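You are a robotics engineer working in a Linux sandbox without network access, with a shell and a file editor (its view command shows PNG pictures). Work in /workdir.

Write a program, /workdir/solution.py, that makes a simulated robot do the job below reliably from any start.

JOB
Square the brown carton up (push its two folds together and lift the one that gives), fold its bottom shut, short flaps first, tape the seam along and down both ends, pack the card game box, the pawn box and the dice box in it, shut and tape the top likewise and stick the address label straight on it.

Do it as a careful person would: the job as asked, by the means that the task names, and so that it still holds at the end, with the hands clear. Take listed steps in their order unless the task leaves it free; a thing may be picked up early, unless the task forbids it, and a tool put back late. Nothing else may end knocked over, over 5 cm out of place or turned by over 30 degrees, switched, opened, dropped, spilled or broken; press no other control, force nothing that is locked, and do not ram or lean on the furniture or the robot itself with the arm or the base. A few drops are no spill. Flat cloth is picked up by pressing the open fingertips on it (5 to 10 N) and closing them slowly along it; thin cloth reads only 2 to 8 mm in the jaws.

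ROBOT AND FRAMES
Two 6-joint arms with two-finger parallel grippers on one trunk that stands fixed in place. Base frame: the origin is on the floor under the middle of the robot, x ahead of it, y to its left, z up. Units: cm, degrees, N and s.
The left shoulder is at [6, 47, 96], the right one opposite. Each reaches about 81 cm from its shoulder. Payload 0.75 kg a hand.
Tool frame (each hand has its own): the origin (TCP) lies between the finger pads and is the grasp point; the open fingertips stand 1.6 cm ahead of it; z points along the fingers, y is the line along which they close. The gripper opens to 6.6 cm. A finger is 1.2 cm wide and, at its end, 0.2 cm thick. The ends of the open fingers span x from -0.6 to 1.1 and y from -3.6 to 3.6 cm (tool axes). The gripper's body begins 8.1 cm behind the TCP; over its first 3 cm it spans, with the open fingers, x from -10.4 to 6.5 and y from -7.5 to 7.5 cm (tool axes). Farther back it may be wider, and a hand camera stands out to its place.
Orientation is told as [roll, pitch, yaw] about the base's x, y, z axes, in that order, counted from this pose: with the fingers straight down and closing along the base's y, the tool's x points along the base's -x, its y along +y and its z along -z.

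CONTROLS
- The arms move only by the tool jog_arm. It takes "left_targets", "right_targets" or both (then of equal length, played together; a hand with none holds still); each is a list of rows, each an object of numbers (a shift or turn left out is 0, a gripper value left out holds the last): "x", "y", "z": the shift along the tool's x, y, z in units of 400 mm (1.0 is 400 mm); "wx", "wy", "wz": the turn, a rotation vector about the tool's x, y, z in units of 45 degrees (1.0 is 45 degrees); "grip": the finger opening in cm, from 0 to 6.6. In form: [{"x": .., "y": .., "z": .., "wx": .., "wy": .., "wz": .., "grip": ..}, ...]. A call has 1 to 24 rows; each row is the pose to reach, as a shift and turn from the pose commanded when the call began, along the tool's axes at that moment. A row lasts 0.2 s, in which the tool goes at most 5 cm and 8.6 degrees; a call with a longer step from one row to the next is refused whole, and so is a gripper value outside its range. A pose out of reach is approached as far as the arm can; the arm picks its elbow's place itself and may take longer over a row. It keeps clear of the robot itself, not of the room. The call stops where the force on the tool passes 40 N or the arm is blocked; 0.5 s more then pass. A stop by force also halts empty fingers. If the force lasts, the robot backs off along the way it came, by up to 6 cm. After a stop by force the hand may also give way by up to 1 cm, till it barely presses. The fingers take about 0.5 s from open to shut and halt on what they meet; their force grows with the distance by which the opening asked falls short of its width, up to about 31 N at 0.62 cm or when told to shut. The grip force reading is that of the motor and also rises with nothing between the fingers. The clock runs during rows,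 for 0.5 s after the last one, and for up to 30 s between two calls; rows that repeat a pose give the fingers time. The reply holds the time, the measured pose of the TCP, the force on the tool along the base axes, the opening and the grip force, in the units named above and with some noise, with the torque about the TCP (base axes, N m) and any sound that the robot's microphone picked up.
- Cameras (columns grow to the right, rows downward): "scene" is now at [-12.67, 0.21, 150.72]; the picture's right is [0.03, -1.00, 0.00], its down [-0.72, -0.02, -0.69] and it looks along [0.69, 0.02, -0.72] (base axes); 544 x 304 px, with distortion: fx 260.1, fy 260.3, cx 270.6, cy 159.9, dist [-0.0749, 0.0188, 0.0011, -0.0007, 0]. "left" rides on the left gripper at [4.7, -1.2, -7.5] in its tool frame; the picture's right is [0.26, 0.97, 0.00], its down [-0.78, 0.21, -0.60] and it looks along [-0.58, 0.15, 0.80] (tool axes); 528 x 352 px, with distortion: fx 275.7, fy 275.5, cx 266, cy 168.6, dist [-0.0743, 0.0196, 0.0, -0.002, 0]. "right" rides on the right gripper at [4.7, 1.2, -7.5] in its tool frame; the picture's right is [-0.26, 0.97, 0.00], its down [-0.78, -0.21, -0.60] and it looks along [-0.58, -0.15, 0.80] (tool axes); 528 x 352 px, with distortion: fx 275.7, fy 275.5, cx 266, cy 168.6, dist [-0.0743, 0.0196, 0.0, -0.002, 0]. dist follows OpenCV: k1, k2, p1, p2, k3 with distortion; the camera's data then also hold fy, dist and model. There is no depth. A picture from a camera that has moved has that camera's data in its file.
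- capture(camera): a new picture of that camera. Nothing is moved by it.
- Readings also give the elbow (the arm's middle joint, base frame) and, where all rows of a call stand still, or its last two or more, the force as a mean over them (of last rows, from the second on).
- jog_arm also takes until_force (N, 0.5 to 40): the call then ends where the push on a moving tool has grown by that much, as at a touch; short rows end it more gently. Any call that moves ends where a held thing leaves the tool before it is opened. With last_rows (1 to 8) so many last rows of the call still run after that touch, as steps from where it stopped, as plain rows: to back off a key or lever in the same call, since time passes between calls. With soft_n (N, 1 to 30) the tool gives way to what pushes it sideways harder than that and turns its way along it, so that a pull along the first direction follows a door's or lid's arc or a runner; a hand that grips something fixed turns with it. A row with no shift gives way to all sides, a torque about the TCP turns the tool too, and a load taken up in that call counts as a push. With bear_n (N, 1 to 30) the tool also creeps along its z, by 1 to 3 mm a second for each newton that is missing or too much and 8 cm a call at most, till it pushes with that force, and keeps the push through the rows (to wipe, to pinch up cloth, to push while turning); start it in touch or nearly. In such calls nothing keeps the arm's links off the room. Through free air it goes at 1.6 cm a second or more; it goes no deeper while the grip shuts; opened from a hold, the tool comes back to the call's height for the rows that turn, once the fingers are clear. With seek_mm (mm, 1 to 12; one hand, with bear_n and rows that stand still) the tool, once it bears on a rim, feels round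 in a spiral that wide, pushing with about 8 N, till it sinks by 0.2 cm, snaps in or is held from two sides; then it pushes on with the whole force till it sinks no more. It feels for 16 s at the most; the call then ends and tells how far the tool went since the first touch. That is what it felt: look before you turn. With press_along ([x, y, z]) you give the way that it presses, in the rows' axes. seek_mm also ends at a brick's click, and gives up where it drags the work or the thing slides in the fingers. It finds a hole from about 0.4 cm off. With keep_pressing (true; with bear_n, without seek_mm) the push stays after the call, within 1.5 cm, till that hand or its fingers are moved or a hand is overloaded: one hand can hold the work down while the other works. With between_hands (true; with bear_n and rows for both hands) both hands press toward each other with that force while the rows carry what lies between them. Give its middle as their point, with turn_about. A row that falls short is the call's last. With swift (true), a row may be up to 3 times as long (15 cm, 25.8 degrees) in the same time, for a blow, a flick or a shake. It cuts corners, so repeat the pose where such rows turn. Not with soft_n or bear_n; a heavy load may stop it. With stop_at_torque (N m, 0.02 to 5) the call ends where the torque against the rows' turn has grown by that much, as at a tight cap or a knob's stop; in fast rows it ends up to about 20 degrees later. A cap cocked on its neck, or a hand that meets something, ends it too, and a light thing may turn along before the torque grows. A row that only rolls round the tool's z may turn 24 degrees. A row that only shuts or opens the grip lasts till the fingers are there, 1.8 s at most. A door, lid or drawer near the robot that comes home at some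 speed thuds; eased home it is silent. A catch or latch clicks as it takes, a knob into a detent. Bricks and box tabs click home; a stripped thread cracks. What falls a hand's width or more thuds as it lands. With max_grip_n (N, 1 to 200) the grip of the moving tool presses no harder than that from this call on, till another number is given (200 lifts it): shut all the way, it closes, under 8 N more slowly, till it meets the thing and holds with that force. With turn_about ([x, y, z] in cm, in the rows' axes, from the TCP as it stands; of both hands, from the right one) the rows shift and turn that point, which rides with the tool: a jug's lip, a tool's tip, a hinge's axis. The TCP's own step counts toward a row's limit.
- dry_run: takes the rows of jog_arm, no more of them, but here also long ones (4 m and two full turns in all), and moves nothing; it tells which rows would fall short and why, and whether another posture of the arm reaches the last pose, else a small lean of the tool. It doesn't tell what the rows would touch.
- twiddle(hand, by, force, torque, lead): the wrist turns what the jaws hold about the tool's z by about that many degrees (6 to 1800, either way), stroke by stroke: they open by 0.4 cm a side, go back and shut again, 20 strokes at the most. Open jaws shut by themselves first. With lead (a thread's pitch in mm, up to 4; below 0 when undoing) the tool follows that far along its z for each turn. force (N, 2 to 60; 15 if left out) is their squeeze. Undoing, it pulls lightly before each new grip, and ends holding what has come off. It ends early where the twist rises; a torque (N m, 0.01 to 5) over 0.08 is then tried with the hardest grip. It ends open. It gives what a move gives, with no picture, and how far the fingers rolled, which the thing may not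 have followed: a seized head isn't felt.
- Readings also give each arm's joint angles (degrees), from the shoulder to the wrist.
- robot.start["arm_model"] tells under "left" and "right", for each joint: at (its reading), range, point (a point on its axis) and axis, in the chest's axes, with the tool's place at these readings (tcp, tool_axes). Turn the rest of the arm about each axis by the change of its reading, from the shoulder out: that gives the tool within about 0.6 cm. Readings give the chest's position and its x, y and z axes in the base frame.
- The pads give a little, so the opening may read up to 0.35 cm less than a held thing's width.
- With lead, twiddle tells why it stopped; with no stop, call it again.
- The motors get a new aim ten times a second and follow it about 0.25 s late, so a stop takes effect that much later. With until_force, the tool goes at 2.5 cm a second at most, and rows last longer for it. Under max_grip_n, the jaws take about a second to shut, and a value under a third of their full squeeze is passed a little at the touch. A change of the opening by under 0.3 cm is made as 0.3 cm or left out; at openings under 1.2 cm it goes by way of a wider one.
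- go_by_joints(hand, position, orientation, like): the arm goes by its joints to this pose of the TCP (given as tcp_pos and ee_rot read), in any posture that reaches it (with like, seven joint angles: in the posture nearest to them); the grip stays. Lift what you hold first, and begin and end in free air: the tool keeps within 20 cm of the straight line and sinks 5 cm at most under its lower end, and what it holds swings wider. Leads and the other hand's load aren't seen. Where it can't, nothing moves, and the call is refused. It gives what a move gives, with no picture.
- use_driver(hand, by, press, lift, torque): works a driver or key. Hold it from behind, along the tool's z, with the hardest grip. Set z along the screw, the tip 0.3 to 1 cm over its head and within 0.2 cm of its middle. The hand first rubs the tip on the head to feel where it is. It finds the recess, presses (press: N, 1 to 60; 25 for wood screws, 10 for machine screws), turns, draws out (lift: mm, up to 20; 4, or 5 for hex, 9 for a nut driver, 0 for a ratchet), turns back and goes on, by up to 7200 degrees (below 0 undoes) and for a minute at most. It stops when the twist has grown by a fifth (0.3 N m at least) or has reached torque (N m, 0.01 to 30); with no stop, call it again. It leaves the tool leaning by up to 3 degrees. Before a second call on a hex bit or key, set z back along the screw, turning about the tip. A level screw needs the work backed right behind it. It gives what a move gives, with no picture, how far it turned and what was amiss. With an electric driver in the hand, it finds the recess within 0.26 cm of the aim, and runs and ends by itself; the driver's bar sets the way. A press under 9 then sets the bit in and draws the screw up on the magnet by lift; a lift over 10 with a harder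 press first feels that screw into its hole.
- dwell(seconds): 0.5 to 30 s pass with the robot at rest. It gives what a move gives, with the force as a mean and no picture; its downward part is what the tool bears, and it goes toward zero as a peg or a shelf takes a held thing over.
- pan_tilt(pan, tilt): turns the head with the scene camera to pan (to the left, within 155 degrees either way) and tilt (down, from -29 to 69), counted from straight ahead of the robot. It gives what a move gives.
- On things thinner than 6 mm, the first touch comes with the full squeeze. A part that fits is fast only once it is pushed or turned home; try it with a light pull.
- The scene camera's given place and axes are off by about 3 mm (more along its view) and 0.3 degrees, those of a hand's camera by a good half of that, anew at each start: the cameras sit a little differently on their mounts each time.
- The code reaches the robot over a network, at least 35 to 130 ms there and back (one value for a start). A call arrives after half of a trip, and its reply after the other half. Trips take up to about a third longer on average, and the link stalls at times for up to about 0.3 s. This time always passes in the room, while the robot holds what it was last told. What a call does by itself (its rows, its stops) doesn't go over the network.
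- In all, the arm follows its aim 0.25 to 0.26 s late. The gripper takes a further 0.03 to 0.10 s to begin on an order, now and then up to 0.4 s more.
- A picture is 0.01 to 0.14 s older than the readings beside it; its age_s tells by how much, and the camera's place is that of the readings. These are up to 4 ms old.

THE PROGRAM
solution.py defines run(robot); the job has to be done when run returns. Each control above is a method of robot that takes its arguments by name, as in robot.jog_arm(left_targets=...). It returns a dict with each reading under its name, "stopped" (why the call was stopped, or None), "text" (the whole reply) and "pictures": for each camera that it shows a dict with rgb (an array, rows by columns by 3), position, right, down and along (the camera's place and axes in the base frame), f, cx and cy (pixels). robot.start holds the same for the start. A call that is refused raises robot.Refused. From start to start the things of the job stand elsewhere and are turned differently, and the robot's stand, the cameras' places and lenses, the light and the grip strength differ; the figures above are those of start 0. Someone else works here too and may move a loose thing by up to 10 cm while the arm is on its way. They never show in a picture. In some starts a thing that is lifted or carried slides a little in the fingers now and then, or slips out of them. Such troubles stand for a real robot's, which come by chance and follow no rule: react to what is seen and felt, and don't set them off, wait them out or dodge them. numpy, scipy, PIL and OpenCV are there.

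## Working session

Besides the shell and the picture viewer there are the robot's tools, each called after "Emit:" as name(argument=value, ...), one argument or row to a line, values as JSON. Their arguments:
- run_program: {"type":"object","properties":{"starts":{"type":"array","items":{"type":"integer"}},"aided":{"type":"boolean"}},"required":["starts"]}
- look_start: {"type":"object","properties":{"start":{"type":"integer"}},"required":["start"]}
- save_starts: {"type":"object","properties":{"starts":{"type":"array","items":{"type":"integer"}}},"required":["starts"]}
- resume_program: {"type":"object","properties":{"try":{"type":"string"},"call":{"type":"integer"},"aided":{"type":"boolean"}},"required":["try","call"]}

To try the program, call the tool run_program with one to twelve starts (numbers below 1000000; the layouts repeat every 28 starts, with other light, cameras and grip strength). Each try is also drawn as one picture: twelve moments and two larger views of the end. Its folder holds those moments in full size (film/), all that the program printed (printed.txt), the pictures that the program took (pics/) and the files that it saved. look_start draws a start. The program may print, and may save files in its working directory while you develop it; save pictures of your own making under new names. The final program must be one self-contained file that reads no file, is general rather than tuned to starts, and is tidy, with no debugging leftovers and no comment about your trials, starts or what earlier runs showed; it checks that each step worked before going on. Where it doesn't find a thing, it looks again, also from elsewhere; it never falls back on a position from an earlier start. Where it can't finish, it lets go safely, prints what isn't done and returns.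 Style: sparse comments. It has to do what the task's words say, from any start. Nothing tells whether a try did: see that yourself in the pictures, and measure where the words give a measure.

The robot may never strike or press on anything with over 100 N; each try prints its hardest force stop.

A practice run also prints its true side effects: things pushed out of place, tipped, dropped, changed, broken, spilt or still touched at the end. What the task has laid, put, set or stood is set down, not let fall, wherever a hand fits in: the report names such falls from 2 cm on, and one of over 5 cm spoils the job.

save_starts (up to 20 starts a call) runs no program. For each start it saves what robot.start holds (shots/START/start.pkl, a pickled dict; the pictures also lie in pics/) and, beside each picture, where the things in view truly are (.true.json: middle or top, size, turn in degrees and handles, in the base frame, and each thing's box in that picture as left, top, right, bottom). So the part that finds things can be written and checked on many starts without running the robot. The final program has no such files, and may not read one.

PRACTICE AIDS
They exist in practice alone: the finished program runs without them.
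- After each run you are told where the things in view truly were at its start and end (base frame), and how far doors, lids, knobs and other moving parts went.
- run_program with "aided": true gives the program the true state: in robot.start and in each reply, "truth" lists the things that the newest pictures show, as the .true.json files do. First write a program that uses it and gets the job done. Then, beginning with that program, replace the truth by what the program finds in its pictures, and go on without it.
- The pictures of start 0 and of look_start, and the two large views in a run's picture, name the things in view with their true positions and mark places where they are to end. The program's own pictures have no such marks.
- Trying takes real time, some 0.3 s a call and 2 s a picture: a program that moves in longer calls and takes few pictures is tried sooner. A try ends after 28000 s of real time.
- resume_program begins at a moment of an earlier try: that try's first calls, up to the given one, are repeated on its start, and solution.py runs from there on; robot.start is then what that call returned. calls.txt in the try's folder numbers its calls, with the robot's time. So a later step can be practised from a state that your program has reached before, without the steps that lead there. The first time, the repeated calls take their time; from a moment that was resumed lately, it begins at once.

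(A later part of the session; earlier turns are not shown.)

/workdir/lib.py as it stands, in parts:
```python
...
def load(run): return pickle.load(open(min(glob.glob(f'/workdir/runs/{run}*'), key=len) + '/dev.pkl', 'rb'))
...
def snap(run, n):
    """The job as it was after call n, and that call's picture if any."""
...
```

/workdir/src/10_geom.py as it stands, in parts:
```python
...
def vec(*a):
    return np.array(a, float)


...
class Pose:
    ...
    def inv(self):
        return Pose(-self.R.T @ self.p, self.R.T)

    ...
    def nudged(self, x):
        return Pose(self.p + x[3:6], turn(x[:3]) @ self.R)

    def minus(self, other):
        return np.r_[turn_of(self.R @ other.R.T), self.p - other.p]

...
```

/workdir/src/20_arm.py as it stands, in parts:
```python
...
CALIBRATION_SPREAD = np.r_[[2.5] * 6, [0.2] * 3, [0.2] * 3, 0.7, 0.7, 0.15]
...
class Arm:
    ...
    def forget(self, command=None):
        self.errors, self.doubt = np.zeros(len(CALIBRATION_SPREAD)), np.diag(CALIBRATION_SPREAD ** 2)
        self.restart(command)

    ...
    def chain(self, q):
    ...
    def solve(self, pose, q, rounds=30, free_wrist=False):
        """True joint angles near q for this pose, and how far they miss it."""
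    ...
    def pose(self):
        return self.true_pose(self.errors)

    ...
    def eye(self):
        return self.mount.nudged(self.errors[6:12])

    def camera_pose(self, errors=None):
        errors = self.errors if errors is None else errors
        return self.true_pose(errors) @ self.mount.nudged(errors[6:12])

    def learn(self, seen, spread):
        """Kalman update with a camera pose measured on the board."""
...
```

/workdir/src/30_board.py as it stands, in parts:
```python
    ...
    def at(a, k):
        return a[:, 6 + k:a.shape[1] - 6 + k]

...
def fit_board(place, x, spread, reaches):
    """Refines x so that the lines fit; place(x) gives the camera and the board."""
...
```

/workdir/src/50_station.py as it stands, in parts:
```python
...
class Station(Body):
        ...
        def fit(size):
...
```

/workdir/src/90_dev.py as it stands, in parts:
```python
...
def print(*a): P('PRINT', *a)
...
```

```bash
cd /workdir && sed -n 1,200p src/60_steps*; cat exp/sq.py; cat lib.py
```

```text
# For each box: how high over the board it is let go in the carton, and how far the hand is rolled there.
STOWAGE = {'card game box': (1.3, 9), 'pawn box': (1.3, -9), 'dice box': (4.2, -9)}
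LABEL_PLACE = Pose((0, 4.0, CARD / 2))
# The angles through which a short flap is folded, each with the push that it takes inward and downward.
SHORT_FOLD = np.array([(8, 1.5, 0), (20, 3, 0.5), (35, 4, 2), (50, 3.5, 3), (70, 2, 4), (90, 0, 5), (118, -1, 5)])


def lever(angle):
    """How far from its hinge a flap at this angle is pushed."""
    return np.interp(angle, (45, 90), (6.0, 5.2))


def pinch(x, z):
    """The hand that holds the label's free end, in the frame of the label as it lies flat."""
    return tip((x, 0, z), aim(heading(0, 25), -Z))


PEEL = [pinch(-4.4, 1.1), pinch(-4.2, 2), pinch(-3.4, 4.2), pinch(-2.2, 6.6), pinch(-2.2, 12)]
OVER_LABEL = [tip((x, 0, z), pointing(0, 90)) for x, z in ((3.5, 6), (5, 0), (-5, 0))]


class Job(Station):
    missed_at = np.inf  # where a box lay when the fingers failed to get around it

    def insist(self, step, sides=(), tries=4):
        """Does a step; where it fails, clears the hands, looks anew and does it again."""
        for attempt in range(tries):
            try:
                if attempt:
                    self.let_go()
                    self.maybe += tuple(self.carton.variants(sides))
                    self.see_carton(sides)
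                return step()
            except (Failed, self.robot.Refused) as trouble:
                if attempt == tries - 1:
                    raise
                print(f'{trouble}; trying again')
                TROUBLE(self) #dev

    def closed_in(self, way):
        """How much nearer to each other the hands have come than they were sent, along this way from left to right."""
        return sum(arm.side * (arm.pose.p - arm.goal.p) @ way for arm in self.arms)

    def square_up(self, forces):
        """Pushes the folds together, lifts the right one and bends it on past square, against the spring-back."""
        left, right = self.arms
        start, first, force = self.carton.base, self.carton.angle if self.carton.angle > 7 else 2, next(forces)
        across = start.R @ Y
        shift = min(max(start.p[1] + 17, 6), (self.board.inv() @ start.p)[1] + 9)

        def base(angle):
            return start.shifted(-across * np.interp(angle, (45, 60, 75, 88), (0, min(shift, 7), min(shift, 12), shift)))

        def stop(angle, lean, off=0.0, up=0.0):
            tilt = np.interp(angle, (15, 45, 60, 75, 88), (22, 28, 35, 40, 44))
            axes = turn(Z * lean[0]) @ turn(-Y * lean[1]) @ aim(heading(-90, 90 - tilt), X)
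            touch = vec(-2.5, LONG / 2 + 0.3 + off, 1.1 * sind(tilt) + angle / 90 + up)
            return base(angle) @ tip(touch, axes, (-0.55, 0, 1.6))

        def lift(angle, off=0.0, up=0.0):
            tilt = np.interp(angle, (30, 70, 100, 150), (3.5, 10, 10, 4))
            touch = vec(-2.5, 6.5 - LONG / 2 - WIDE * cosd(angle) - off, 2 * CARD + WIDE * sind(angle) + up)
            return base(angle) @ tip(touch, from_rpy((tilt, 0, 0)), (0, 3.3, 1.6))

        def press(angle, squeeze, up=0.0):
            self.drive({left: [stop(min(angle, 88), lean)], right: [lift(angle, up=up)]}, speed=2 + angle / 20,
                       push={left: -squeeze * across - 3.5 * Z * (angle < 20), right: squeeze * across})
            if angle in (8, 15): S(left, right); TC(self) #dev
            if self.closed_in(-across) > 2.2:
                raise Failed('the fold slipped off the fingers')

        def stops(lean):
            return [stop(0, lean, -3, 6), stop(0, lean, 1.6, 1), *(stop(angle, lean) for angle in (0, 45, 60, 75, 88)),
                    stop(88, lean, 4, 1), stop(88, lean, 5, 7)]

        lean = min(itertools.product((0, 15, 30), range(0, 31, 5)),
                   key=lambda lean: sum(lean) / 4 + self.effort(left, stops(lean), 'carton', *BOXES))
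        P('shift', shift, 'lean', lean) #dev
        self.reach(right, lift(first, 1, 7), [lift(angle) for angle in (first, 45, 90, 135)], grip=6.6)
        self.reach(left, stop(0, lean, -3, 6), stops(lean), grip=0)
        self.watch_carton()
        self.drive({left: [stop(0, lean, -3, 1.1), stop(0, lean, 1.6, 1.1), stop(0, lean, 1.2, 0.3)],
                    right: [lift(first, 1, 3), lift(first, 1, 1), lift(first, 0.8, -0.15)]}, speed=5)
        self.move(left, stop(0, lean, 0.9), speed=2, push={left: -3.5 * Z})
        press(first, force, up=-0.15)
        for angle, squeeze in ((8, force), (15, force), (30, 9), (45, 7), (60, 5), (75, 4), (88, 4)):
            if angle > first:
                press(angle, squeeze)
        self.expect(Carton.lying(base(88), 100))
        self.drive({left: [stop(88, lean, 4, 1)], right: [lift(100, up=0.4)]}, speed=5, push={right: 2 * across - 8 * Z})
        self.move(left, stop(88, lean, 5, 7))
        self.park(left)
        self.move(right, *(lift(angle, up=0.6) for angle in (110, 120, 128, 136)), speed=6,
                  push={right: 1.5 * across - 6 * Z})
        self.take(self.robot.dwell(seconds=8))
        self.move(right, *(lift(angle, up=0.6) for angle in (120, 105, 95)), speed=8)
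        self.move(right, *(lift(angle, up=0.8) for angle in (85, 75)), lift(70, 1, 5), speed=3)
        self.expect(Carton.lying(base(88), 80))
        if self.see_carton().angle < 66:
            raise Failed('the carton has sprung back')

    def stand_up(self, spot):
        """Stands the lying tube on its far end, by the upper long flap of the near one."""
        if self.carton.upright:
            return
        arm, was = self.right, self.carton.other_end()
        goal = Carton.standing(*spot.p[:2], spot.yaw, was.angle)
        hinge, along, normal = was.flap(RIGHT_SIDE, 0)

        def carried(part, up, nearer):
            tilt = min(90, 126 * part)
            x, y, _ = was.pose.p + (goal.pose.p - was.pose.p) * min(1, 2 * part) - X * nearer * sind(180 * part)
            axes = turn(Z * (spot.yaw - was.pose.yaw) * part) @ was.pose.R @ turn(X * tilt)
            return Pose((x, y, TABLE + (HIGH / 2 + FLAP) * sind(tilt) + (WIDE / 2 + CARD) * cosd(tilt) + up), axes)

        def way(slant, nearer):
            grip = tip(hinge + along * 5.5 + X * sind(slant), aim(X * sind(slant) - along * cosd(slant), -normal))
            stages = (0, 2.5), *((k / 7, 6) for k in range(1, 7)), (1, 2), (1, 0)
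            return [*(was.pose @ grip.shifted(along * back) for back in (7, 0)),
                    *(carried(part, up, nearer) @ grip for part, up in stages)]

        poses = arm.easiest(way(slant, nearer) for slant in (10, 20, 0) for nearer in (0, 4, 8))
        self.reach(arm, poses[0], poses[1:], grip=4)
        self.watch_carton()
        self.move(arm, poses[1], speed=6)
        self.seize(arm, 'carton', 0.1, 0.7)
        self.expect(goal, self.carton)
        arm.load = (0.08, 10 * Z)
        self.move(arm, *poses[2:-1], speed=8)
        arm.load = (0.0, np.zeros(3))
        self.move(arm, poses[-1], speed=3)
        self.release(arm, 4)
        self.move(arm, poses[-1].shifted(5 * Z), speed=8)
        if not self.see_carton().upright:
            raise Failed('the carton has not stayed up')

    def swivel(self, spot, slack=1):
        """Brings the standing carton to the spot and turns it, by the long flap that is easier to hold."""
        arm = self.right

        def way(side, slant):
            hinge, along, _ = was.flap(side, min(was.flaps[side], 46))
            grip = tip(vec(0, *hinge[1:]) + along * 5.5, turn(X * slant) @ aim(-along, Y))
            clear = grip @ Pose(-5 * Z)
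            carried = [was.pose.toward(goal.pose, t).shifted(1.5 * Z) @ grip for t in np.linspace(0, 1, 7)]
            poses = arm.either_way([was.pose @ clear, was.pose @ grip, *carried, goal.pose @ grip, goal.pose @ clear])
            return arm.best_track(poses)[1] + 2 * abs(slant) + 20 * (side == LEFT_SIDE), poses

        for _ in range(4):
            was = self.carton
            goal = Carton.standing(*spot.p[:2], spot.yaw, was.angle, was.flaps, was.sealed)
            miss = goal.pose.minus(was.pose)
            if abs(miss[2]) < 5 * slack and np.linalg.norm(miss[3:]) < 1 + slack:
                return
            poses = min(itertools.starmap(way, itertools.product(LONG_SIDES, (0, 12, 24, -12))), key=lambda way: way[0])[1]
            if abs(poses[1].minus(way(RIGHT_SIDE, 0)[1][1])).max() > 0.01: P('swivel unusual', was.flaps, to_rpy(poses[1].R)) #dev
            opening = 4 if min(was.flaps[2:]) < 35 else 3
            self.reach(arm, poses[0], poses[1:], grip=opening)
            self.watch_carton()
            self.move(arm, poses[1], speed=8)
            self.seize(arm, 'carton', 0.1, 0.7)
            self.expect(goal, *([was] if abs(miss[2]) > 45 else []))
            self.move(arm, *poses[2:-2], speed=8)
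            self.move(arm, poses[-2], speed=3)
            self.release(arm, opening)
            self.move(arm, poses[-1], speed=8)
            self.see_carton()
        raise Failed('the carton could not be turned')

    def fold_short_flaps(self):
        """Both at once and with the pads' edges, a little toward the sharp corners, which also squares the tube."""
        self.swivel(self.spot(-60))
        carton, opening, sides = self.carton, 3.6, {self.right: FAR_END, self.left: NEAR_END}
        rest = carton.flaps[:2].copy()

        def hand(arm, angle, off=0.0, up=0.0):
            squared = Carton(Pose(), np.interp(angle, (0, 30), (carton.angle, 90)))
            (hinge, along, normal), (_, _, slant, outward) = squared.flap(sides[arm], angle), squared.wall(sides[arm])
            dip = np.interp(angle, (0, 20, 35, 50, 70, 90, 130), (55, 70, 73, 67, 57, 55, 63))
            dip = min(dip, 65) if arm is self.left else dip
            touch = hinge + along * lever(angle) + normal * (CARD / 2 + off) + up * Z
            touch += slant * arm.side * np.clip(0.075 * (90 - carton.angle), -1.3, 1.3)
            return carton.pose @ tip(touch, aim(-outward * cosd(dip) - Z * sind(dip), Z), (0, -opening / 2, 1.6))

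        def push(arm, angle):
            inward, down = (np.interp(angle, SHORT_FOLD[:, 0], SHORT_FOLD[:, k]) for k in (1, 2))
            return carton.pose.R @ vec(arm.side * inward, 0, -down)

        for arm, side in sides.items():
            way = [hand(arm, angle) for angle in np.maximum(SHORT_FOLD[:, 0], rest[side])]
            self.reach(arm, hand(arm, rest[side], 3, 3), way, grip=opening)
        self.watch_carton()
        self.drive({arm: [hand(arm, rest[side], 1)] for arm, side in sides.items()}, speed=8)
        for angle in SHORT_FOLD[:, 0]:
            # A flap that is folded already is pressed down first, or the other would push the carton away.
            angles = np.maximum(angle, np.where(rest > 35, 80, rest))
            self.drive({arm: [hand(arm, angles[side])] for arm, side in sides.items()}, speed=4, firm=True,
                       push={arm: push(arm, angles[side]) for arm, side in sides.items()})
HELP = False; PATIENCE = 1
class Enough(Exception): pass
def experiment(j):
    j.survey()
    plain = Body.drive; state = dict(n=0)
    def drive(self, paths, *a, **k):
        plain(self, paths, *a, **k)
        if k.get('push') or k.get('speed') == 5:
            state['n'] = state['n'] + 1 if k.get('push') else 0
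            self.picture('scene'); base = true_carton(self, self.carton) if SPY.fresh else self.carton
            th = base.angle; base = base.base; base = flat_pose(*base.p[:2], base.yaw)
            cam = self.picture('left').at(self.left.camera_pose()); self.picture('right')
            f = locate_camera(cam, self.board, 0.7)
            pt = vec(-0.55, 0, 1.6)
            seen = base.inv() @ (f[0] @ self.left.eye.inv()) @ pt - (0, 11, 0) if f else None
            P('  @', state['n'], 'C', base.p[:2], th, 'L', np.round(base.inv() @ self.left.pose @ pt - (0, 11, 0), 2), 'goal', np.round(base.inv() @ self.left.goal @ pt - (0, 11, 0), 2), 'seen', None if seen is None else np.round(seen, 2), self.left.force,
              'R', np.round(base.inv() @ self.right.pose @ vec(0, 3.3, 1.6), 1), self.right.force)
            if state['n'] == 3: raise Enough
    Body.drive = drive
    try: j.square_up(iter((12,)))
    except (Enough, Failed) as e: P('END', e)
# offline access to the library: from lib import *
import glob, pickle, os, functools
exec(''.join(open(f).read() for f in sorted(glob.glob('/workdir/src/[1-9]*.py'))))
del print
@functools.lru_cache(4)
def load(run): return pickle.load(open(min(glob.glob(f'/workdir/runs/{run}*'), key=len) + '/dev.pkl', 'rb'))
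class SPY: n = 0; truth = {}; fresh = {}
def snap(run, n):
    """The job as it was after call n, and that call's picture if any."""
    old = load(run)
    j = Job.__new__(Job); j.__dict__.update(unpack(pickle.loads(old['snaps'][n]))); j.arms = (j.left, j.right)
    for a in j.arms: a.__dict__.setdefault('cargo', np.zeros((0, 3)))
    j.__dict__.setdefault('things', {})
    if old.get('backdrop'): j.backdrop = unpack(old['backdrop'])
    else:
        src = old if 5 in old['pics'] else load('007'); c = Camera(*src['pics'][min(src['pics'])]); j.backdrop = c
    SPY.truth = {}; SPY.n = n
    for e in old['log']:
        if e['n'] <= n: SPY.truth.update(e['truth']); SPY.fresh = e['truth']
    cam = None
    if n in old['pics']:
        cam = Camera(*old['pics'][n]); cam = cam.at(cam.pose if cam.name == 'scene' else getattr(j, cam.name).camera_pose())
    return j, cam
def flush(): print('\n'.join(re.sub(r' +', ' ', l) for l in LINES)); LINES.clear()
def dsnap(n, call=None):
    old = pickle.load(open(f'/workdir/tmp/dry{n}/dev.pkl', 'rb')); j = Job.__new__(Job); j.__dict__.update(unpack(pickle.loads(old['snaps'][call or max(old['snaps'])]))); j.arms = (j.left, j.right); return j
```

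```bash
cd /workdir && cat > tmp/c301.py <<'E'
from lib import *
import sys
run=sys.argv[1]
old=load(run)
print(sorted(old['pics'])[:20])
for n in sorted(old['pics'])[:20]:
    j,cam=snap(run,n)
    if cam.name!='left': continue
    a=j.left
    for slack in (3,1.5):
        spread = np.repeat([slack, 0.25 * slack + 0.2], 3)
        starts = [np.r_[w, 0.0, 0, 0] for w in itertools.product((0, -5, 5) if slack > 2 else (0,), repeat=3)]
        fits = [fit_board(lambda x: (cam.at(cam.pose.nudged(x)), j.board), x, spread, (16,9,5,3)) for x in starts]
        fits.sort(key=lambda fit: -(fit[1] - 20 * np.linalg.norm(fit[0][3:])))
        for x,c,J in fits[:2]:
            cov=np.linalg.inv(J.T @ J / 0.5 ** 2 + np.diag(0.1 / spread ** 2))
            print(n,slack,c,np.round(x,2),'sd',np.round(np.sqrt(np.diag(cov)),2), 'raw', np.round(cam.pose.nudged(x).minus(a.camera_pose(0*a.errors)),2))
    print('  errors',np.round(a.errors,2))
print(j.board.p,j.board.yaw)
E
PYTHONPATH=. python3 tmp/c301.py 112_start301; ./lg 112_start301 | head -30
```

```text
runs/112_start301
[15] surprises [1.09 7.27 0.49 0.21 0.21 1.15] [0.32 0.66]
[18] see tape gun q0.94 err [0.2 -0.2] 0 
[18] see label q1.00 err [0.4 0.2] 1 
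[18] see card game box q0.98 err [0 0.1] 1 
[18] see pawn box q0.98 err [0.5 0.2] -4 
[18] see dice box q0.99 err [-0 0.2] 1 
[19] see [45.1 -24.9 76.9] yaw 88.4 z [1 -0.03 0] th 4.3 [0 0 0 0] q0.99 err [-0.2 -0.1] -0.6 th+2 [0 0 0 0]
[19] shift 6 lean (0, 15)
[22] see [44.9 -24.9 77] yaw 88.3 z [1 -0.03 0] th 5.2 [0 0 0 0] q0.97 err [-0.4 -0.1] -0.8 th+3 [0 0 0 0]
[26] @ 0 C [45.51 -16.48] 2.0 L [-2.56 0.47 1.52] goal [-2.6 1.08 0.71] seen [-2.35 0.76 1.84] [-4.7 6.6 8.2] R [-3 -21.8 1.1] [0.8 -0.1 2.2]
[30] @ 1 C [45.51 -16.48] 2.0 L [-2.32 0.22 1.49] goal [-2.6 0.77 0.41] seen None [-6.2 7.3 15.5] R [-3 -21.8 1.1] [1.3 -0.9 3.5]
[34] @ 2 C [45.68 -15.74] 2.0 L [-2.48 -1.55 1.51] goal [-2.84 -0.89 0.43] seen None [-4.1 21.1 12.8] R [-3.1 -20.3 1.2] [-4.6 -10.6 0.3]
[38] @ 3 C [45.72 -15.76] 2.0 L [-2.51 -1.55 1.51] goal [-2.87 -0.87 0.5] seen None [1.2 11 6.2] R [-3.1 -20.3 3] [-0.3 -10.7 -3.5]
[38] END 
[38] real time 158.06Traceback (most recent call last):
  File "/workdir/tmp/c301.py", line 1, in <module>
    from lib import *
  File "/workdir/lib.py", line 3, in <module>
    exec(''.join(open(f).read() for f in sorted(glob.glob('/workdir/src/[1-9]*.py'))))
    ~~~~^^^^^^^^^^^^^^^^^^^^^^^^^^^^^^^^^^^^^^^^^^^^^^^^^^^^^^^^^^^^^^^^^^^^^^^^^^^^^^
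  File "<string>", line 8, in <module>
ModuleNotFoundError: No module named 'cv2'
```

```bash
cd /workdir && echo $PYTHONPATH; python3 - 112_start301 < tmp/c301.py
```

```text
[6, 8, 9, 11, 12, 14, 15, 18, 19, 22, 24, 25, 26, 28, 29, 30, 32, 33, 34, 36]
9 3 224 [-0.05  0.07  0.01  0.07  2.39 -0.03] sd [0.05 0.07 0.02 0.05 0.02 0.04] raw [-4.75  5.54 -0.27  0.94  2.19  0.45]
9 3 216 [-0.04  0.07  0.01 -0.   -2.62 -0.02] sd [0.05 0.07 0.02 0.05 0.02 0.04] raw [-4.74  5.54 -0.27  0.86 -2.81  0.46]
9 1.5 175 [-0.03  0.06 -0.    0.04  0.58 -0.  ] sd [0.05 0.14 0.03 0.08 0.03 0.04] raw [-4.73  5.53 -0.28  0.9   0.38  0.47]
  errors [-1.83 -0.16 -0.63  7.3   1.67 -0.44  0.05 -0.02 -0.   -0.05  0.07 -0.05  0.88 -0.51  0.03]
12 3 205 [-0.16  0.02  0.03  0.13  0.28  0.2 ] sd [0.1  0.07 0.03 0.04 0.06 0.03] raw [-4.56  5.95  0.98  1.43  1.92  1.55]
12 3 204 [-0.18  0.02  0.03  0.13  0.29  0.2 ] sd [0.11 0.07 0.03 0.04 0.07 0.03] raw [-4.57  5.95  0.98  1.43  1.93  1.55]
12 1.5 203 [-0.17  0.01  0.03  0.12  0.29  0.2 ] sd [0.11 0.07 0.03 0.04 0.07 0.03] raw [-4.56  5.94  0.98  1.43  1.93  1.54]
  errors [-0.68 -0.76  0.3   7.39  1.17  0.66  0.07 -0.03 -0.03 -0.87  0.68 -0.15  1.25  1.21  0.03]
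15 3 176 [ 0.17 -0.07 -0.03  0.14 -0.06  0.06] sd [0.1  0.1  0.04 0.06 0.06 0.03] raw [-2.63  6.28  2.48  1.58  2.09  0.73]
15 3 176 [ 0.17 -0.07 -0.03  0.14 -0.05  0.06] sd [0.1  0.1  0.04 0.06 0.05 0.03] raw [-2.63  6.28  2.48  1.59  2.1   0.73]
15 1.5 175 [ 0.16 -0.07 -0.03  0.14 -0.05  0.06] sd [0.1  0.1  0.04 0.06 0.05 0.03] raw [-2.64  6.28  2.48  1.58  2.1   0.73]
  errors [-2.01 -1.7   1.19  7.3   1.72 -0.62 -0.01 -0.17 -0.01 -0.96  0.54  0.31  0.85  0.23  0.07]
25 3 65 [ 1.17 -5.88 -4.04 -0.35 -0.1   0.03] sd [0.04 0.07 0.06 0.04 0.05 0.03] raw [-1.57 -0.12  0.79  1.08  0.12  1.09]
25 3 67 [ 1.23 -1.84 -1.17  0.57 -0.32  0.23] sd [0.05 0.06 0.05 0.03 0.06 0.03] raw [-1.48  3.85  3.75  2.   -0.1   1.29]
25 1.5 67 [ 1.08 -2.4  -0.74  0.13 -0.13  0.17] sd [0.06 0.09 0.05 0.03 0.08 0.04] raw [-1.68  3.29  4.16  1.56  0.09  1.23]
  errors [-2.01 -1.7   1.19  7.3   1.72 -0.62 -0.01 -0.17 -0.01 -0.96  0.54  0.31  0.85  0.23  0.07]
29 3 43 [ 6.46 -6.92 -0.61  0.12 -0.16  0.19] sd [0.05 0.1  0.07 0.06 0.09 0.04] raw [ 3.49 -1.43  4.37  1.56  0.06  1.25]
29 3 38 [-0.2   4.4  -5.96  0.11  0.14  0.46] sd [0.05 0.13 0.08 0.03 0.03 0.03] raw [-2.4  10.28 -1.03  1.55  0.36  1.52]
29 1.5 32 [ 0.3   0.07 -0.07  1.41 -1.48  0.08] sd [0.16 0.13 0.15 0.04 0.1  0.09] raw [-2.39  5.8   4.79  2.85 -1.26  1.13]
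  errors [-2.01 -1.7   1.19  7.3   1.72 -0.62 -0.01 -0.17 -0.01 -0.96  0.54  0.31  0.85  0.23  0.07]
33 3 29 [ 0.71  3.41 -3.5  -0.08 -0.24  0.12] sd [0.08 0.12 0.14 0.06 0.03 0.04] raw [-1.65  9.27  1.33  1.4  -0.03  1.21]
33 3 34 [ 0.4   2.37 -1.75 -0.56  0.21 -0.01] sd [0.06 0.15 0.06 0.03 0.07 0.02] raw [-2.1   8.21  3.04  0.93  0.42  1.08]
33 1.5 42 [ 2.37 -1.83 -3.08  0.75 -0.07  0.4 ] sd [0.06 0.07 0.07 0.04 0.02 0.03] raw [-0.24  3.96  1.71  2.24  0.14  1.49]
  errors [-2.01 -1.7   1.19  7.3   1.72 -0.62 -0.01 -0.17 -0.01 -0.96  0.54  0.31  0.85  0.23  0.07]
[ 47.39 -24.79  75.9 ] -0.9233404534323055
```

```bash
cd /workdir && ls -d runs/*/dev.pkl | sed 's/runs\///; s/\/dev.pkl//' | tr '\n' ' '; df -h /workdir | tail -1; cat ed.py; cat mk
```

```text
006_start0 007_start0 008_start0 009_start0 010_start0 011_start0 012_start0 013_start0 014_start0 015_start0 016_start0 017_start0 018_start0 019_start0 020_start0 021_start0 022_start0 023_start0 024_start0 025_start0 026_start0 027_start0 028_start0 029_start0 030_start0 031_start0 032_start0 033_start0 034_start0 035_start0 036_start0 037_start0 038_start0 039_start0 040_start0 041_start0 042_start0 043_start0 044_start0 045_start0 046_start0 047_start0 048_start0 049_start0 050_start0 051_start0 052_start0 053_start0 054_start0 055_start0 056_start0 057_start0 058_start0 059_start0 060_start0 061_start0 062_start0 063_start1 063_start2 064_start1 064_start2 064_start5 064_start6 065_start1 065_start2 065_start5 065_start6 066_start6 067_start13 067_start2 068_start1 068_start3 068_start4 068_start5 069_start13 069_start5 070_start16 070_start17 070_start7 070_start8 071_start7 072_start10 072_start11 072_start12 072_start9 073_start14 073_start15 073_start18 073_start19 074_start1 074_start12 074_start19 074_start7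 075_start28 075_start30 075_start34 075_start41 076_start28 077_start28 078_start28 079_start28 080_start31 080_start32 080_start33 080_start36 080_start37 080_start38 080_start39 080_start42 081_start32 082_start42 083_start29 083_start35 083_start40 083_start43 083_start44 083_start45 083_start46 083_start47 084_start45 085_start45 086_start47 087_start56 087_start57 087_start58 087_start59 087_start60 087_start61 087_start62 087_start63 087_start64 087_start65 087_start66 087_start67 088_start62 089_start66 089_start68 089_start69 089_start70 089_start71 089_start72 089_start73 089_start74 089_start75 089_start84 089_start85 089_start86 090_start47 091_start68 092_start71 093_start87 093_start88 093_start89 093_start90 093_start91 093_start92 093_start93 093_start94 093_start95 093_start96 093_start97 093_start98 094_start90 095_start100 095_start101 095_start102 095_start103 095_start112 095_start113 095_start114 095_start115 095_start116 095_start117 095_start90 095_start99 096_start102 096_start117 096_start58 096_start92 097_start118 097_start119 097_start120 097_start121 097_start122 097_start123 097_start124 097_start125 097_start126 097_start127 097_start128 097_start129 104_start119 104_start120 104_start124 104_start126 104_start128 104_start149 104_start153 104_start207 104_start231 104_start253 104_start271 104_start284 106_start21 106_start23 108_start23 109_start48 109_start49 109_start50 109_start51 109_start52 109_start53 109_start54 109_start55 109_start76 109_start77 109_start78 109_start79 110_start49 112_start102 112_start301 112_start76 112_start77 /dev/vda        252G   19G   63G  24% /
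def sub(f,*pairs):
    f='/workdir/'+f; s=open(f).read()
    for a,b in zip(pairs[::2],pairs[1::2]):
        assert s.count(a)==1,(f,a,s.count(a))
        s=s.replace(a,b)
    open(f,'w').write(s)
def redef(f,name,text):
    """Replaces the function or method of this name."""
    import re
    f='/workdir/'+f; s=open(f).read()
    m=list(re.finditer(r'^( *)def %s\(' % name,s,re.M)); assert len(m)==1,(name,len(m)); m=m[0]
    e=re.search(r'\n+ {0,%d}\S' % len(m[1]),s[m.end():])
    end=m.end()+e.start() if e else len(s.rstrip())
    open(f,'w').write(s[:m.start()]+text.strip('\n')+s[end:])
#!/bin/bash
# mk exp.py [run call]
cd /workdir; { cat src/[1-9]*.py; if [ -n "$2" ]; then echo "RESUME = ('$2', $3)"; else echo "RESUME = None"; fi; cat exp/common.py $1; } > solution.py; python3 -m py_compile solution.py
[ -n "$2" ] && [ -z "$NODRY" ] && python3 dry.py
true
```

```bash
cd /workdir && sed -n 640,760p src/60_steps*
```

```text
        self.enter(poses, grip=0)
        self.move(self.right, *poses[5:], speed=3.5)
        S(self.right) #dev
        self.move(self.right, poses[4], poses[0], speed=8)
        self.grip(self.right, 6.6)
        self.see_carton()

    def pack(self, name):
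        """The boxes go side by side and the dice on the pawns, low enough for the short flaps to swing past them."""
        if name not in self.things and not self.fallen_in(name):
            self.lay_flat(name)
        if name in self.things:
            self.put_in(name)
        if name == 'card game box':
            self.push_aside()

    def peel_label(self):
        arm = self.left
        self.find('label')
        label = self.things['label'].pose
        self.reach(arm, label @ pinch(-13, 8) @ Pose(5 * X), [label @ pinch(-4.4, 0)], grip=6.6)
        label = self.confirm(arm, 'label')
        self.move(arm, label @ pinch(-7.5, 0.2), speed=6, grip=3)
        self.settle(arm, within=0.12)
        self.move(arm, label @ pinch(-4.4, 0.2), speed=4)
        self.seize(arm, 'label', -1, 0.6)
        self.move(arm, *(label @ pose for pose in PEEL), speed=3)
        LT(self) #dev
        seen = self.locate(self.picture('scene'), 'label', label)
        if seen and np.linalg.norm(seen.p - label.p) < 2:
            raise Failed('the label is still on its feeder')
        P('feeder', self.seen[0]) #dev
        del self.things['label']
        arm.cargo = np.array([(x, 2.5, 11.5) for x in (-3.8, 3.8)])

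    def dab(self, x, opening):
        """Presses on the label with both fingertips; wiping would drag the carton along."""
        arm, touch = self.right, self.carton.rim @ LABEL_PLACE @ tip((x, 0, 0), pointing(0, 90))
        self.move(arm, arm.goal.shifted(0.8 * Z), touch.shifted(0.8 * Z), speed=6, grip=opening)
        self.move(arm, touch, speed=3, push={arm: -6 * Z})

    def lay_label(self):
        """Lays the label on a flap from its far end on; the right hand holds it there while the left lets go."""
        left, right = self.arms
        place = self.see_carton(arms=[right]).rim @ LABEL_PLACE
        self.reach(left, place @ PEEL[-1], [place @ PEEL[0]])
        self.move(left, place @ pinch(-2.2, 8.5), speed=6)
        self.settle(left, within=0.12)
        self.watch_carton(slack=1.6)
        LT(self) #dev
        self.move(left, *(place @ pose for pose in PEEL[-2::-1]), speed=4)
        left.empty()
        above, *ends = (place @ pose for pose in OVER_LABEL)
        self.reach(right, above, ends, grip=4)
        self.dab(3.5, 4)
        self.grip(left, 1.5)
        self.move(left, place @ pinch(-8, 1.5), speed=3)
        self.move(left, place @ pinch(-15, 6), speed=8)
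        self.park(left)
        self.move(right, above, speed=8)

    def label_on_carton(self):
        """The label's pose on the carton's top, if it is there."""
        rim = self.see_carton().rim
        label = self.locate(self.picture('scene'), 'label', rim @ LABEL_PLACE)
        TP(self, 'label', label) #dev
        return label and rim.inv() @ label

    def stick_label(self):
        if 'label' in self.things or not self.label_on_carton():
            self.peel_label()
            self.lay_label()
        above, *ends = (self.carton.rim @ LABEL_PLACE @ pose for pose in OVER_LABEL)
        self.reach(self.right, above, ends)
        for way, opening in ((-1, 2.0), (1, 5.6)):
            for x in np.linspace(-4.8, 4.8, 7):
                self.dab(way * x, opening)
        self.move(self.right, self.right.goal.shifted(6 * Z), speed=8)
        label = self.label_on_carton()
        TC(self, False); T('address') #dev
        if not label:
            raise Failed('the label is not on the carton')
        if abs(label.yaw) > 8:
            print(f'The label sits {abs(label.yaw):.0f} degrees askew.')

    def close_end(self):
        self.insist(self.fold_short_flaps, ENDS)
        for side in ENDS:
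            self.insist(partial(self.crease, side))
        self.insist(self.seal, LONG_SIDES)
        self.insist(self.tidy_gun)

    def set_up(self):
        self.insist(partial(self.square_up, iter((12, 14, 16, 16))))
        self.insist(self.find_boxes)
        self.insist(partial(self.stand_up, self.spot(-60)))

    def stages(self):
        return {'finding the things': self.survey,
                'squaring the carton up': self.set_up,
                'shutting and taping its bottom': self.close_end,
                'turning it over': partial(self.insist, self.flip),
                **{f'packing the {name}': partial(self.insist, partial(self.pack, name), tries=7) for name in BOXES},
                'shutting and taping its top': self.close_end,
                'sticking the label on': partial(self.insist, self.stick_label)}


def run(robot):
    job = Job(robot)
    stages = job.stages()
    for name in list(stages):
        try:
            stages[name]()
        except Exception as trouble:
            print(f'Stopped: {trouble}. Not done: {", ".join(stages)}.')
            with contextlib.suppress(Failed, robot.Refused):
                job.let_go()
                job.park(*job.arms)
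            return
        del stages[name]
    print('The carton is packed, taped and labelled.')
```

```bash
cd /workdir && cat > tmp/recal.py <<'E'
from lib import *
import lib, sys, time
old_locate = locate_camera
def new_locate(camera, board, slack):
    spread = np.repeat([slack, 0.25 * slack + 0.2], 3)
    reaches = (16, 9, 5, 3) if slack > 1 else (8, 4, 3)
    def best(starts):
        fits = [fit_board(lambda x: (camera.at(camera.pose.nudged(x)), board), x, spread, reaches) for x in starts]
        return max(fits, key=lambda fit: fit[1] - 20 * np.linalg.norm(fit[0][3:]))
    x, count, J = best(np.r_[w, 0.0, 0, 0] for w in itertools.product((0, -5, 5) if slack > 2 else (0,), repeat=3))
    x0, c0 = x, count
    if slack > 1:
        x, count, J = best(x + np.r_[0, 0, 0, shift, 0] for shift in itertools.product((0, -1.5, 1.5), repeat=2))
    LOG.append((camera.name[0], c0, count, np.linalg.norm((x-x0)[3:]), x))
    if count < 50 or np.abs(x / spread).max() > 4:
        return None
    return camera.pose.nudged(x), np.linalg.inv(J.T @ J / 0.5 ** 2 + np.diag(0.1 / spread ** 2))
for run in sys.argv[1:]:
    old=load(run); ns=[n for n in sorted(old['pics'])[:12] if old['pics'][n][0]!='scene'][:6]
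    for name in ('left','right'):
        mine=[n for n in ns if old['pics'][n][0]==name]
        LOG=[]; errors=None; sur=[]; seen=[]
        for n,slack in zip(mine,(3,1.5,1.5)):
            j,cam=snap(run,n); a=getattr(j,name); was=a.errors.copy()
            if errors is None: a.forget(a.command)
            else: a.errors,a.doubt=errors
            cam=cam.at(a.camera_pose()); f=new_locate(cam,j.board,slack)
            if f: a.learn(*f); seen.append((a,f[0]))
            errors=a.errors,a.doubt
        q=vec(50,20,80,0,80,30)
        tipf=lambda e: a.chain(q+e[:6])[0].p+e[12:]
        res=np.array([p.minus(b.camera_pose(a.errors)) for b,p in seen])
        print(run,name[0],'cnt',[(l[1],l[2]) for l in LOG],'jump',[round(l[3],1) for l in LOG],'x0',np.round(LOG[0][4][3:],1),'sur',[(round(np.linalg.norm(l[4][:3]),1),round(np.linalg.norm(l[4][3:]),1)) for l in LOG[1:]],'tip',np.round(tipf(a.errors)-tipf(was),1),'mount',round(np.abs(a.errors[9:12]).max(),2),'chi',round(np.linalg.norm(a.errors/CALIBRATION_SPREAD),1),flush=True)
E
A=$(ls -d runs/{112,109}_* | xargs -n1 basename); B=$(ls -d runs/{104,097}_* | xargs -n1 basename | head -16)
( OMP_NUM_THREADS=1 timeout 560 python3 - $A < tmp/recal.py > tmp/recalA.txt 2>&1 & OMP_NUM_THREADS=1 timeout 560 python3 - $B < tmp/recal.py > tmp/recalB.txt 2>&1; wait ); sed 's/np.float64//g; s/  */ /g; s/_start/:/' tmp/recalA.txt tmp/recalB.txt | tr -d "(),"
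```

```text
109:48 l cnt [285 283 222 222 197 197] jump [0.0 0.0 0.0] x0 [1. 0. 0.2] sur [0.5 0.2 0.3 0.1] tip [-0. 0. 0.] mount 0.08 chi 2.2
109:48 r cnt [207 208 240 242 219 220] jump [0.0 0.0 0.0] x0 [ 0.5 0.3 -0.2] sur [0.3 0.2 0.3 0.2] tip [-0. -0. -0.] mount 0.11 chi 1.6
109:49 l cnt [204 204 155 157 131 133] jump [0.0 0.0 0.0] x0 [1. 1. 0.3] sur [0.2 0.1 0.3 0.1] tip [ 0. 0. -0.] mount 0.1 chi 3.4
109:49 r cnt [254 254 224 225 191 191] jump [0.0 0.0 0.0] x0 [ 0.4 -0.6 -0.2] sur [0.2 0.5 0.2 0.4] tip [0. 0. 0.] mount 0.29 chi 2.1
109:50 l cnt [160 160 100 101 113 113] jump [0.0 0.0 0.0] x0 [-1.3 -0.3 -0.3] sur [0.0 0.2 0.5 0.2] tip [ 0. -0. 0.] mount 0.15 chi 3.3
109:50 r cnt [211 211 202 202 200 200] jump [0.0 0.0 0.0] x0 [-0.9 -0.4 -0.5] sur [0.1 0.4 0.4 0.4] tip [ 0. -0. 0.] mount 0.15 chi 3.3
109:51 l cnt [246 243 233 234 213 213] jump [0.0 0.0 0.0] x0 [-0.3 0.2 -0.1] sur [0.3 0.3 0.2 0.1] tip [0. 0. 0.] mount 0.12 chi 1.4
109:51 r cnt [216 215 225 225 188 189] jump [0.0 0.0 0.0] x0 [-0.6 0.1 -0.1] sur [0.2 0.1 0.3 0.6] tip [-0. -0. -0.] mount 0.24 chi 2.2
109:52 l cnt [296 296 240 241 190 191] jump [0.0 0.0 0.0] x0 [ 0.7 -1.3 0.4] sur [0.5 0.3 0.7 0.1] tip [0. 0. 0.] mount 0.1 chi 3.3
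109:52 r cnt [167 169 162 161 124 124] jump [0.0 0.0 0.0] x0 [ 1.1 -0.5 -0. ] sur [0.5 0.2 0.2 0.6] tip [ 0. 0. -0.] mount 0.15 chi 2.8
109:53 l cnt [259 259 197 198 174 174] jump [0.0 0.0 0.0] x0 [ 0.6 -0.3 0.2] sur [0.2 0.1 0.2 0.1] tip [0. 0. 0.] mount 0.06 chi 1.5
109:53 r cnt [287 287 236 238 190 192] jump [0.0 0.0 0.0] x0 [ 0.9 -0.7 0.3] sur [0.3 0.4 0.6 0.3] tip [ 0. 0. -0.] mount 0.13 chi 2.9
109:54 l cnt [250 250 237 237 186 186] jump [0.0 0.0 0.0] x0 [-0.5 0.2 -0.2] sur [0.2 0.3 0.2 0.1] tip [ 0. -0. -0.] mount 0.08 chi 2.0
109:54 r cnt [266 265 199 200 204 205] jump [0.0 0.0 0.0] x0 [-0.2 0.4 -0.4] sur [0.2 0.1 0.4 0.2] tip [ 0. 0. -0.] mount 0.03 chi 1.8
109:55 l cnt [175 175 137 138 130 130] jump [0.0 0.0 0.0] x0 [ 0.2 -0.3 0.1] sur [0.2 0.2 0.3 0.1] tip [-0. 0. 0.] mount 0.05 chi 1.3
109:55 r cnt [262 263 235 237 201 201] jump [0.0 0.0 0.0] x0 [ 0.6 -0.3 0.1] sur [0.1 0.3 0.1 0.1] tip [ 0. -0. 0.] mount 0.09 chi 1.6
109:76 l cnt [186 186 132 132 126 127] jump [0.0 0.0 0.0] x0 [0.6 0.5 0.4] sur [0.4 0.4 0.2 0.1] tip [-0. -0. 0.] mount 0.2 chi 2.1
109:76 r cnt [190 189 223 224 186 186] jump [0.0 0.0 0.0] x0 [ 0.2 0.4 -0.1] sur [0.2 0.3 0.4 0.2] tip [ 0. 0. -0.] mount 0.12 chi 1.9
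109:77 l cnt [256 258 217 217 198 198] jump [0.0 0.0 0.0] x0 [0.7 2.4 0.5] sur [0.7 0.1 0.7 0.3] tip [-0. -0. 0.] mount 0.18 chi 4.3
109:77 r cnt [220 220 199 202 161 161] jump [0.0 0.0 0.0] x0 [-0.5 0.9 0.3] sur [0.4 0.4 0.6 0.4] tip [-0. -0. -0.] mount 0.16 chi 2.1
109:78 l cnt [231 230 219 220 184 184] jump [0.0 0.0 0.0] x0 [-1.2 -1.2 -0.1] sur [0.4 0.2 0.9 0.3] tip [-0. 0. -0.] mount 0.09 chi 3.3
109:78 r cnt [208 208 222 222 194 196] jump [0.0 0.0 0.0] x0 [-0.5 -1.4 -0.5] sur [0.3 0.3 0.3 0.4] tip [ 0. 0. -0.] mount 0.19 chi 3.4
109:79 l cnt [248 246 236 236 207 208] jump [0.0 0.0 0.0] x0 [ 0.2 -0.1 -0. ] sur [0.6 0.2 0.5 0.1] tip [0. 0. 0.] mount 0.08 chi 1.5
109:79 r cnt [178 178 172 172 156 156] jump [0.0 0.0 0.0] x0 [ 0.6 -0.1 -0.4] sur [0.5 0.2 0.3 0.3] tip [ 0. -0. 0.] mount 0.08 chi 2.0
112:102 l cnt [239 240 181 182 123 125] jump [0.0 0.0 0.0] x0 [1.3 0.6 0.2] sur [0.3 0.2 0.2 0.1] tip [ 0. 0. -0.] mount 0.14 chi 2.1
112:102 r cnt [240 240 200 200 186 186] jump [0.0 0.0 0.0] x0 [ 0.7 -0.5 0.3] sur [0.5 0.5 0.3 0.4] tip [0. 0. 0.] mount 0.18 chi 2.6
112:301 l cnt [186 225 204 205 175 176] jump [2.4 0.0 0.0] x0 [0.9 2.2 0.5] sur [0.4 0.3 0.3 0.2] tip [ 0.6 0.8 -0.5] mount 0.15 chi 3.8
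112:301 r cnt [202 202 173 173 142 143] jump [0.0 0.0 0.0] x0 [0.2 0.9 0.5] sur [0.5 0.8 0.2 0.2] tip [-0. -0. 0.] mount 0.33 chi 2.6
112:76 l cnt [198 199 133 134 128 130] jump [0.0 0.0 0.0] x0 [0.6 0.5 0.4] sur [0.2 0.3 0.2 0.2] tip [-0. -0. -0.] mount 0.15 chi 1.8
112:76 r cnt [192 193 221 222 183 183] jump [0.0 0.0 0.0] x0 [ 0.2 0.4 -0.1] sur [0.2 0.3 0.2 0.2] tip [0. 0. 0.] mount 0.12 chi 1.8
112:77 l cnt [254 258 223 223 196 196] jump [0.0 0.0 0.0] x0 [0.7 2.4 0.5] sur [0.8 0.1 0.7 0.3] tip [0. 0. 0.] mount 0.17 chi 4.3
112:77 r cnt [219 218 194 198 167 167] jump [0.0 0.0 0.0] x0 [-0.5 0.9 0.2] sur [0.3 0.4 0.5 0.4] tip [ 0. -0. 0.] mount 0.16 chi 2.0
097:118 l cnt [306 304 253 254 219 221] jump [0.0 0.0 0.0] x0 [1.4 1.1 0. ] sur [0.4 0.5 0.3 0.1] tip [-0. 0. 0.] mount 0.26 chi 2.5
097:118 r cnt [235 235 197 198 151 153] jump [0.0 0.0 0.0] x0 [ 0.4 0.9 -0.3] sur [0.1 0.5 0.6 0.2] tip [-0. -0. -0.] mount 0.15 chi 2.2
Traceback most recent call last:
 File "<stdin>" line 33 in <module>
IndexError: list index out of rangexargs: basename: terminated by signal 13
```

```bash
cd /workdir && cat > tmp/alias.py <<'E'
from lib import *
import sys
for run in sys.argv[1:]:
    old=load(run); ns=[n for n in sorted(old['pics'])[:12] if old['pics'][n][0]!='scene'][:6]
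    for name in ('left','right'):
        mine=[n for n in ns if old['pics'][n][0]==name]
        if not mine: continue
        j,cam=snap(run,mine[0]); a=getattr(j,name)
        got=a.camera_pose(); a.forget(a.command); cam=cam.at(a.camera_pose())
        x=got.minus(cam.pose)
        if run.endswith('301') and name=='left': x[4]=2.2
        spread=np.repeat([3,0.95],3)
        guess=a.camera_pose()
        H = np.array([a.camera_pose(a.errors + 0.1 * e).minus(guess) * 10 for e in np.eye(15)]).T
        C=H@a.doubt@H.T
        out=[]
        for d in ((0,0),(0,5),(0,-5),(5,0),(-5,0)):
            y,c,J=fit_board(lambda x: (cam.at(cam.pose.nudged(x)), j.board), x+np.r_[0,0,0,d,0], spread, (9,5,3))
            out.append('%d/%.1f/%.0f'%(c,np.linalg.norm(y[3:]),y@np.linalg.solve(C,y)))
        cond=C[3:,3:]-C[3:,:3]@np.linalg.solve(C[:3,:3],C[:3,3:])
        print(run,name[0],np.round(x,1),*out,'condsd',np.round(np.sqrt(np.diag(cond)),1),flush=True)
E
python3 - 112_start301 112_start77 109_start49 109_start78 109_start52 109_start50 < tmp/alias.py
```

```text
112_start301 l [-4.7  5.5 -0.3  0.9  2.2  0.5] 225/2.4/13 226/7.3/47 215/3.0/24 98/6.2/39 118/4.6/35 condsd [1.5 1.5 1.7]
112_start301 r [-0.1  0.6  0.9  0.2  0.9  0.5] 202/1.1/1 168/6.0/16 108/4.1/10 140/5.3/27 129/4.9/20 condsd [1.2 1.4 1.4]
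112_start77 l [-4.3  5.5 -0.8  0.7  2.4  0.5] 254/2.5/13 257/7.4/51 243/2.7/21 111/6.1/38 137/5.0/39 condsd [1.5 1.5 1.7]
112_start77 r [-0.1  0.8  0.6 -0.5  0.9  0.2] 218/1.0/1 184/5.9/17 117/4.2/9 152/4.6/20 152/5.6/27 condsd [1.2 1.4 1.4]
109_start49 l [-4.6  5.8 -0.5  1.   1.   0.3] 203/1.5/12 201/6.1/37 194/4.1/34 79/5.8/43 99/4.2/26 condsd [1.5 1.5 1.7]
109_start49 r [-0.2  1.   0.9  0.3 -0.6 -0.2] 254/0.8/1 219/4.4/9 145/5.6/17 178/5.4/27 193/4.7/19 condsd [1.2 1.4 1.4]
109_start78 l [ 0.4 -4.5  2.5 -1.2 -1.2 -0. ] 228/1.7/8 228/3.9/29 220/6.4/31 104/4.1/20 147/6.1/47 condsd [1.5 1.5 1.7]
109_start78 r [ 4.  -3.4  3.5 -0.5 -1.4 -0.5] 207/1.6/9 179/3.6/10 128/6.5/33 134/4.9/23 180/5.6/41 condsd [1.2 1.5 1.4]
109_start52 l [ 4.4 -4.3 -3.4  0.7 -1.3  0.4] 295/1.5/8 295/3.7/16 295/6.4/31 148/5.8/34 189/4.5/24 condsd [1.3 1.5 1.5]
109_start52 r [-0.7  0.2 -3.9  1.1 -0.5 -0. ] 168/1.2/2 135/4.6/17 93/5.6/12 114/6.0/32 91/4.0/17 condsd [1.2 1.4 1.3]
109_start50 l [ 0.5 -4.6  2.2 -1.3 -0.3 -0.3] 159/1.4/10 162/4.8/42 153/5.6/22 84/3.8/15 79/5.6/39 condsd [1.5 1.5 1.7]
109_start50 r [ 3.9 -3.4  3.3 -0.9 -0.4 -0.5] 211/1.1/8 185/4.6/14 127/5.6/26 134/4.2/17 182/5.8/45 condsd [1.2 1.5 1.4]
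```

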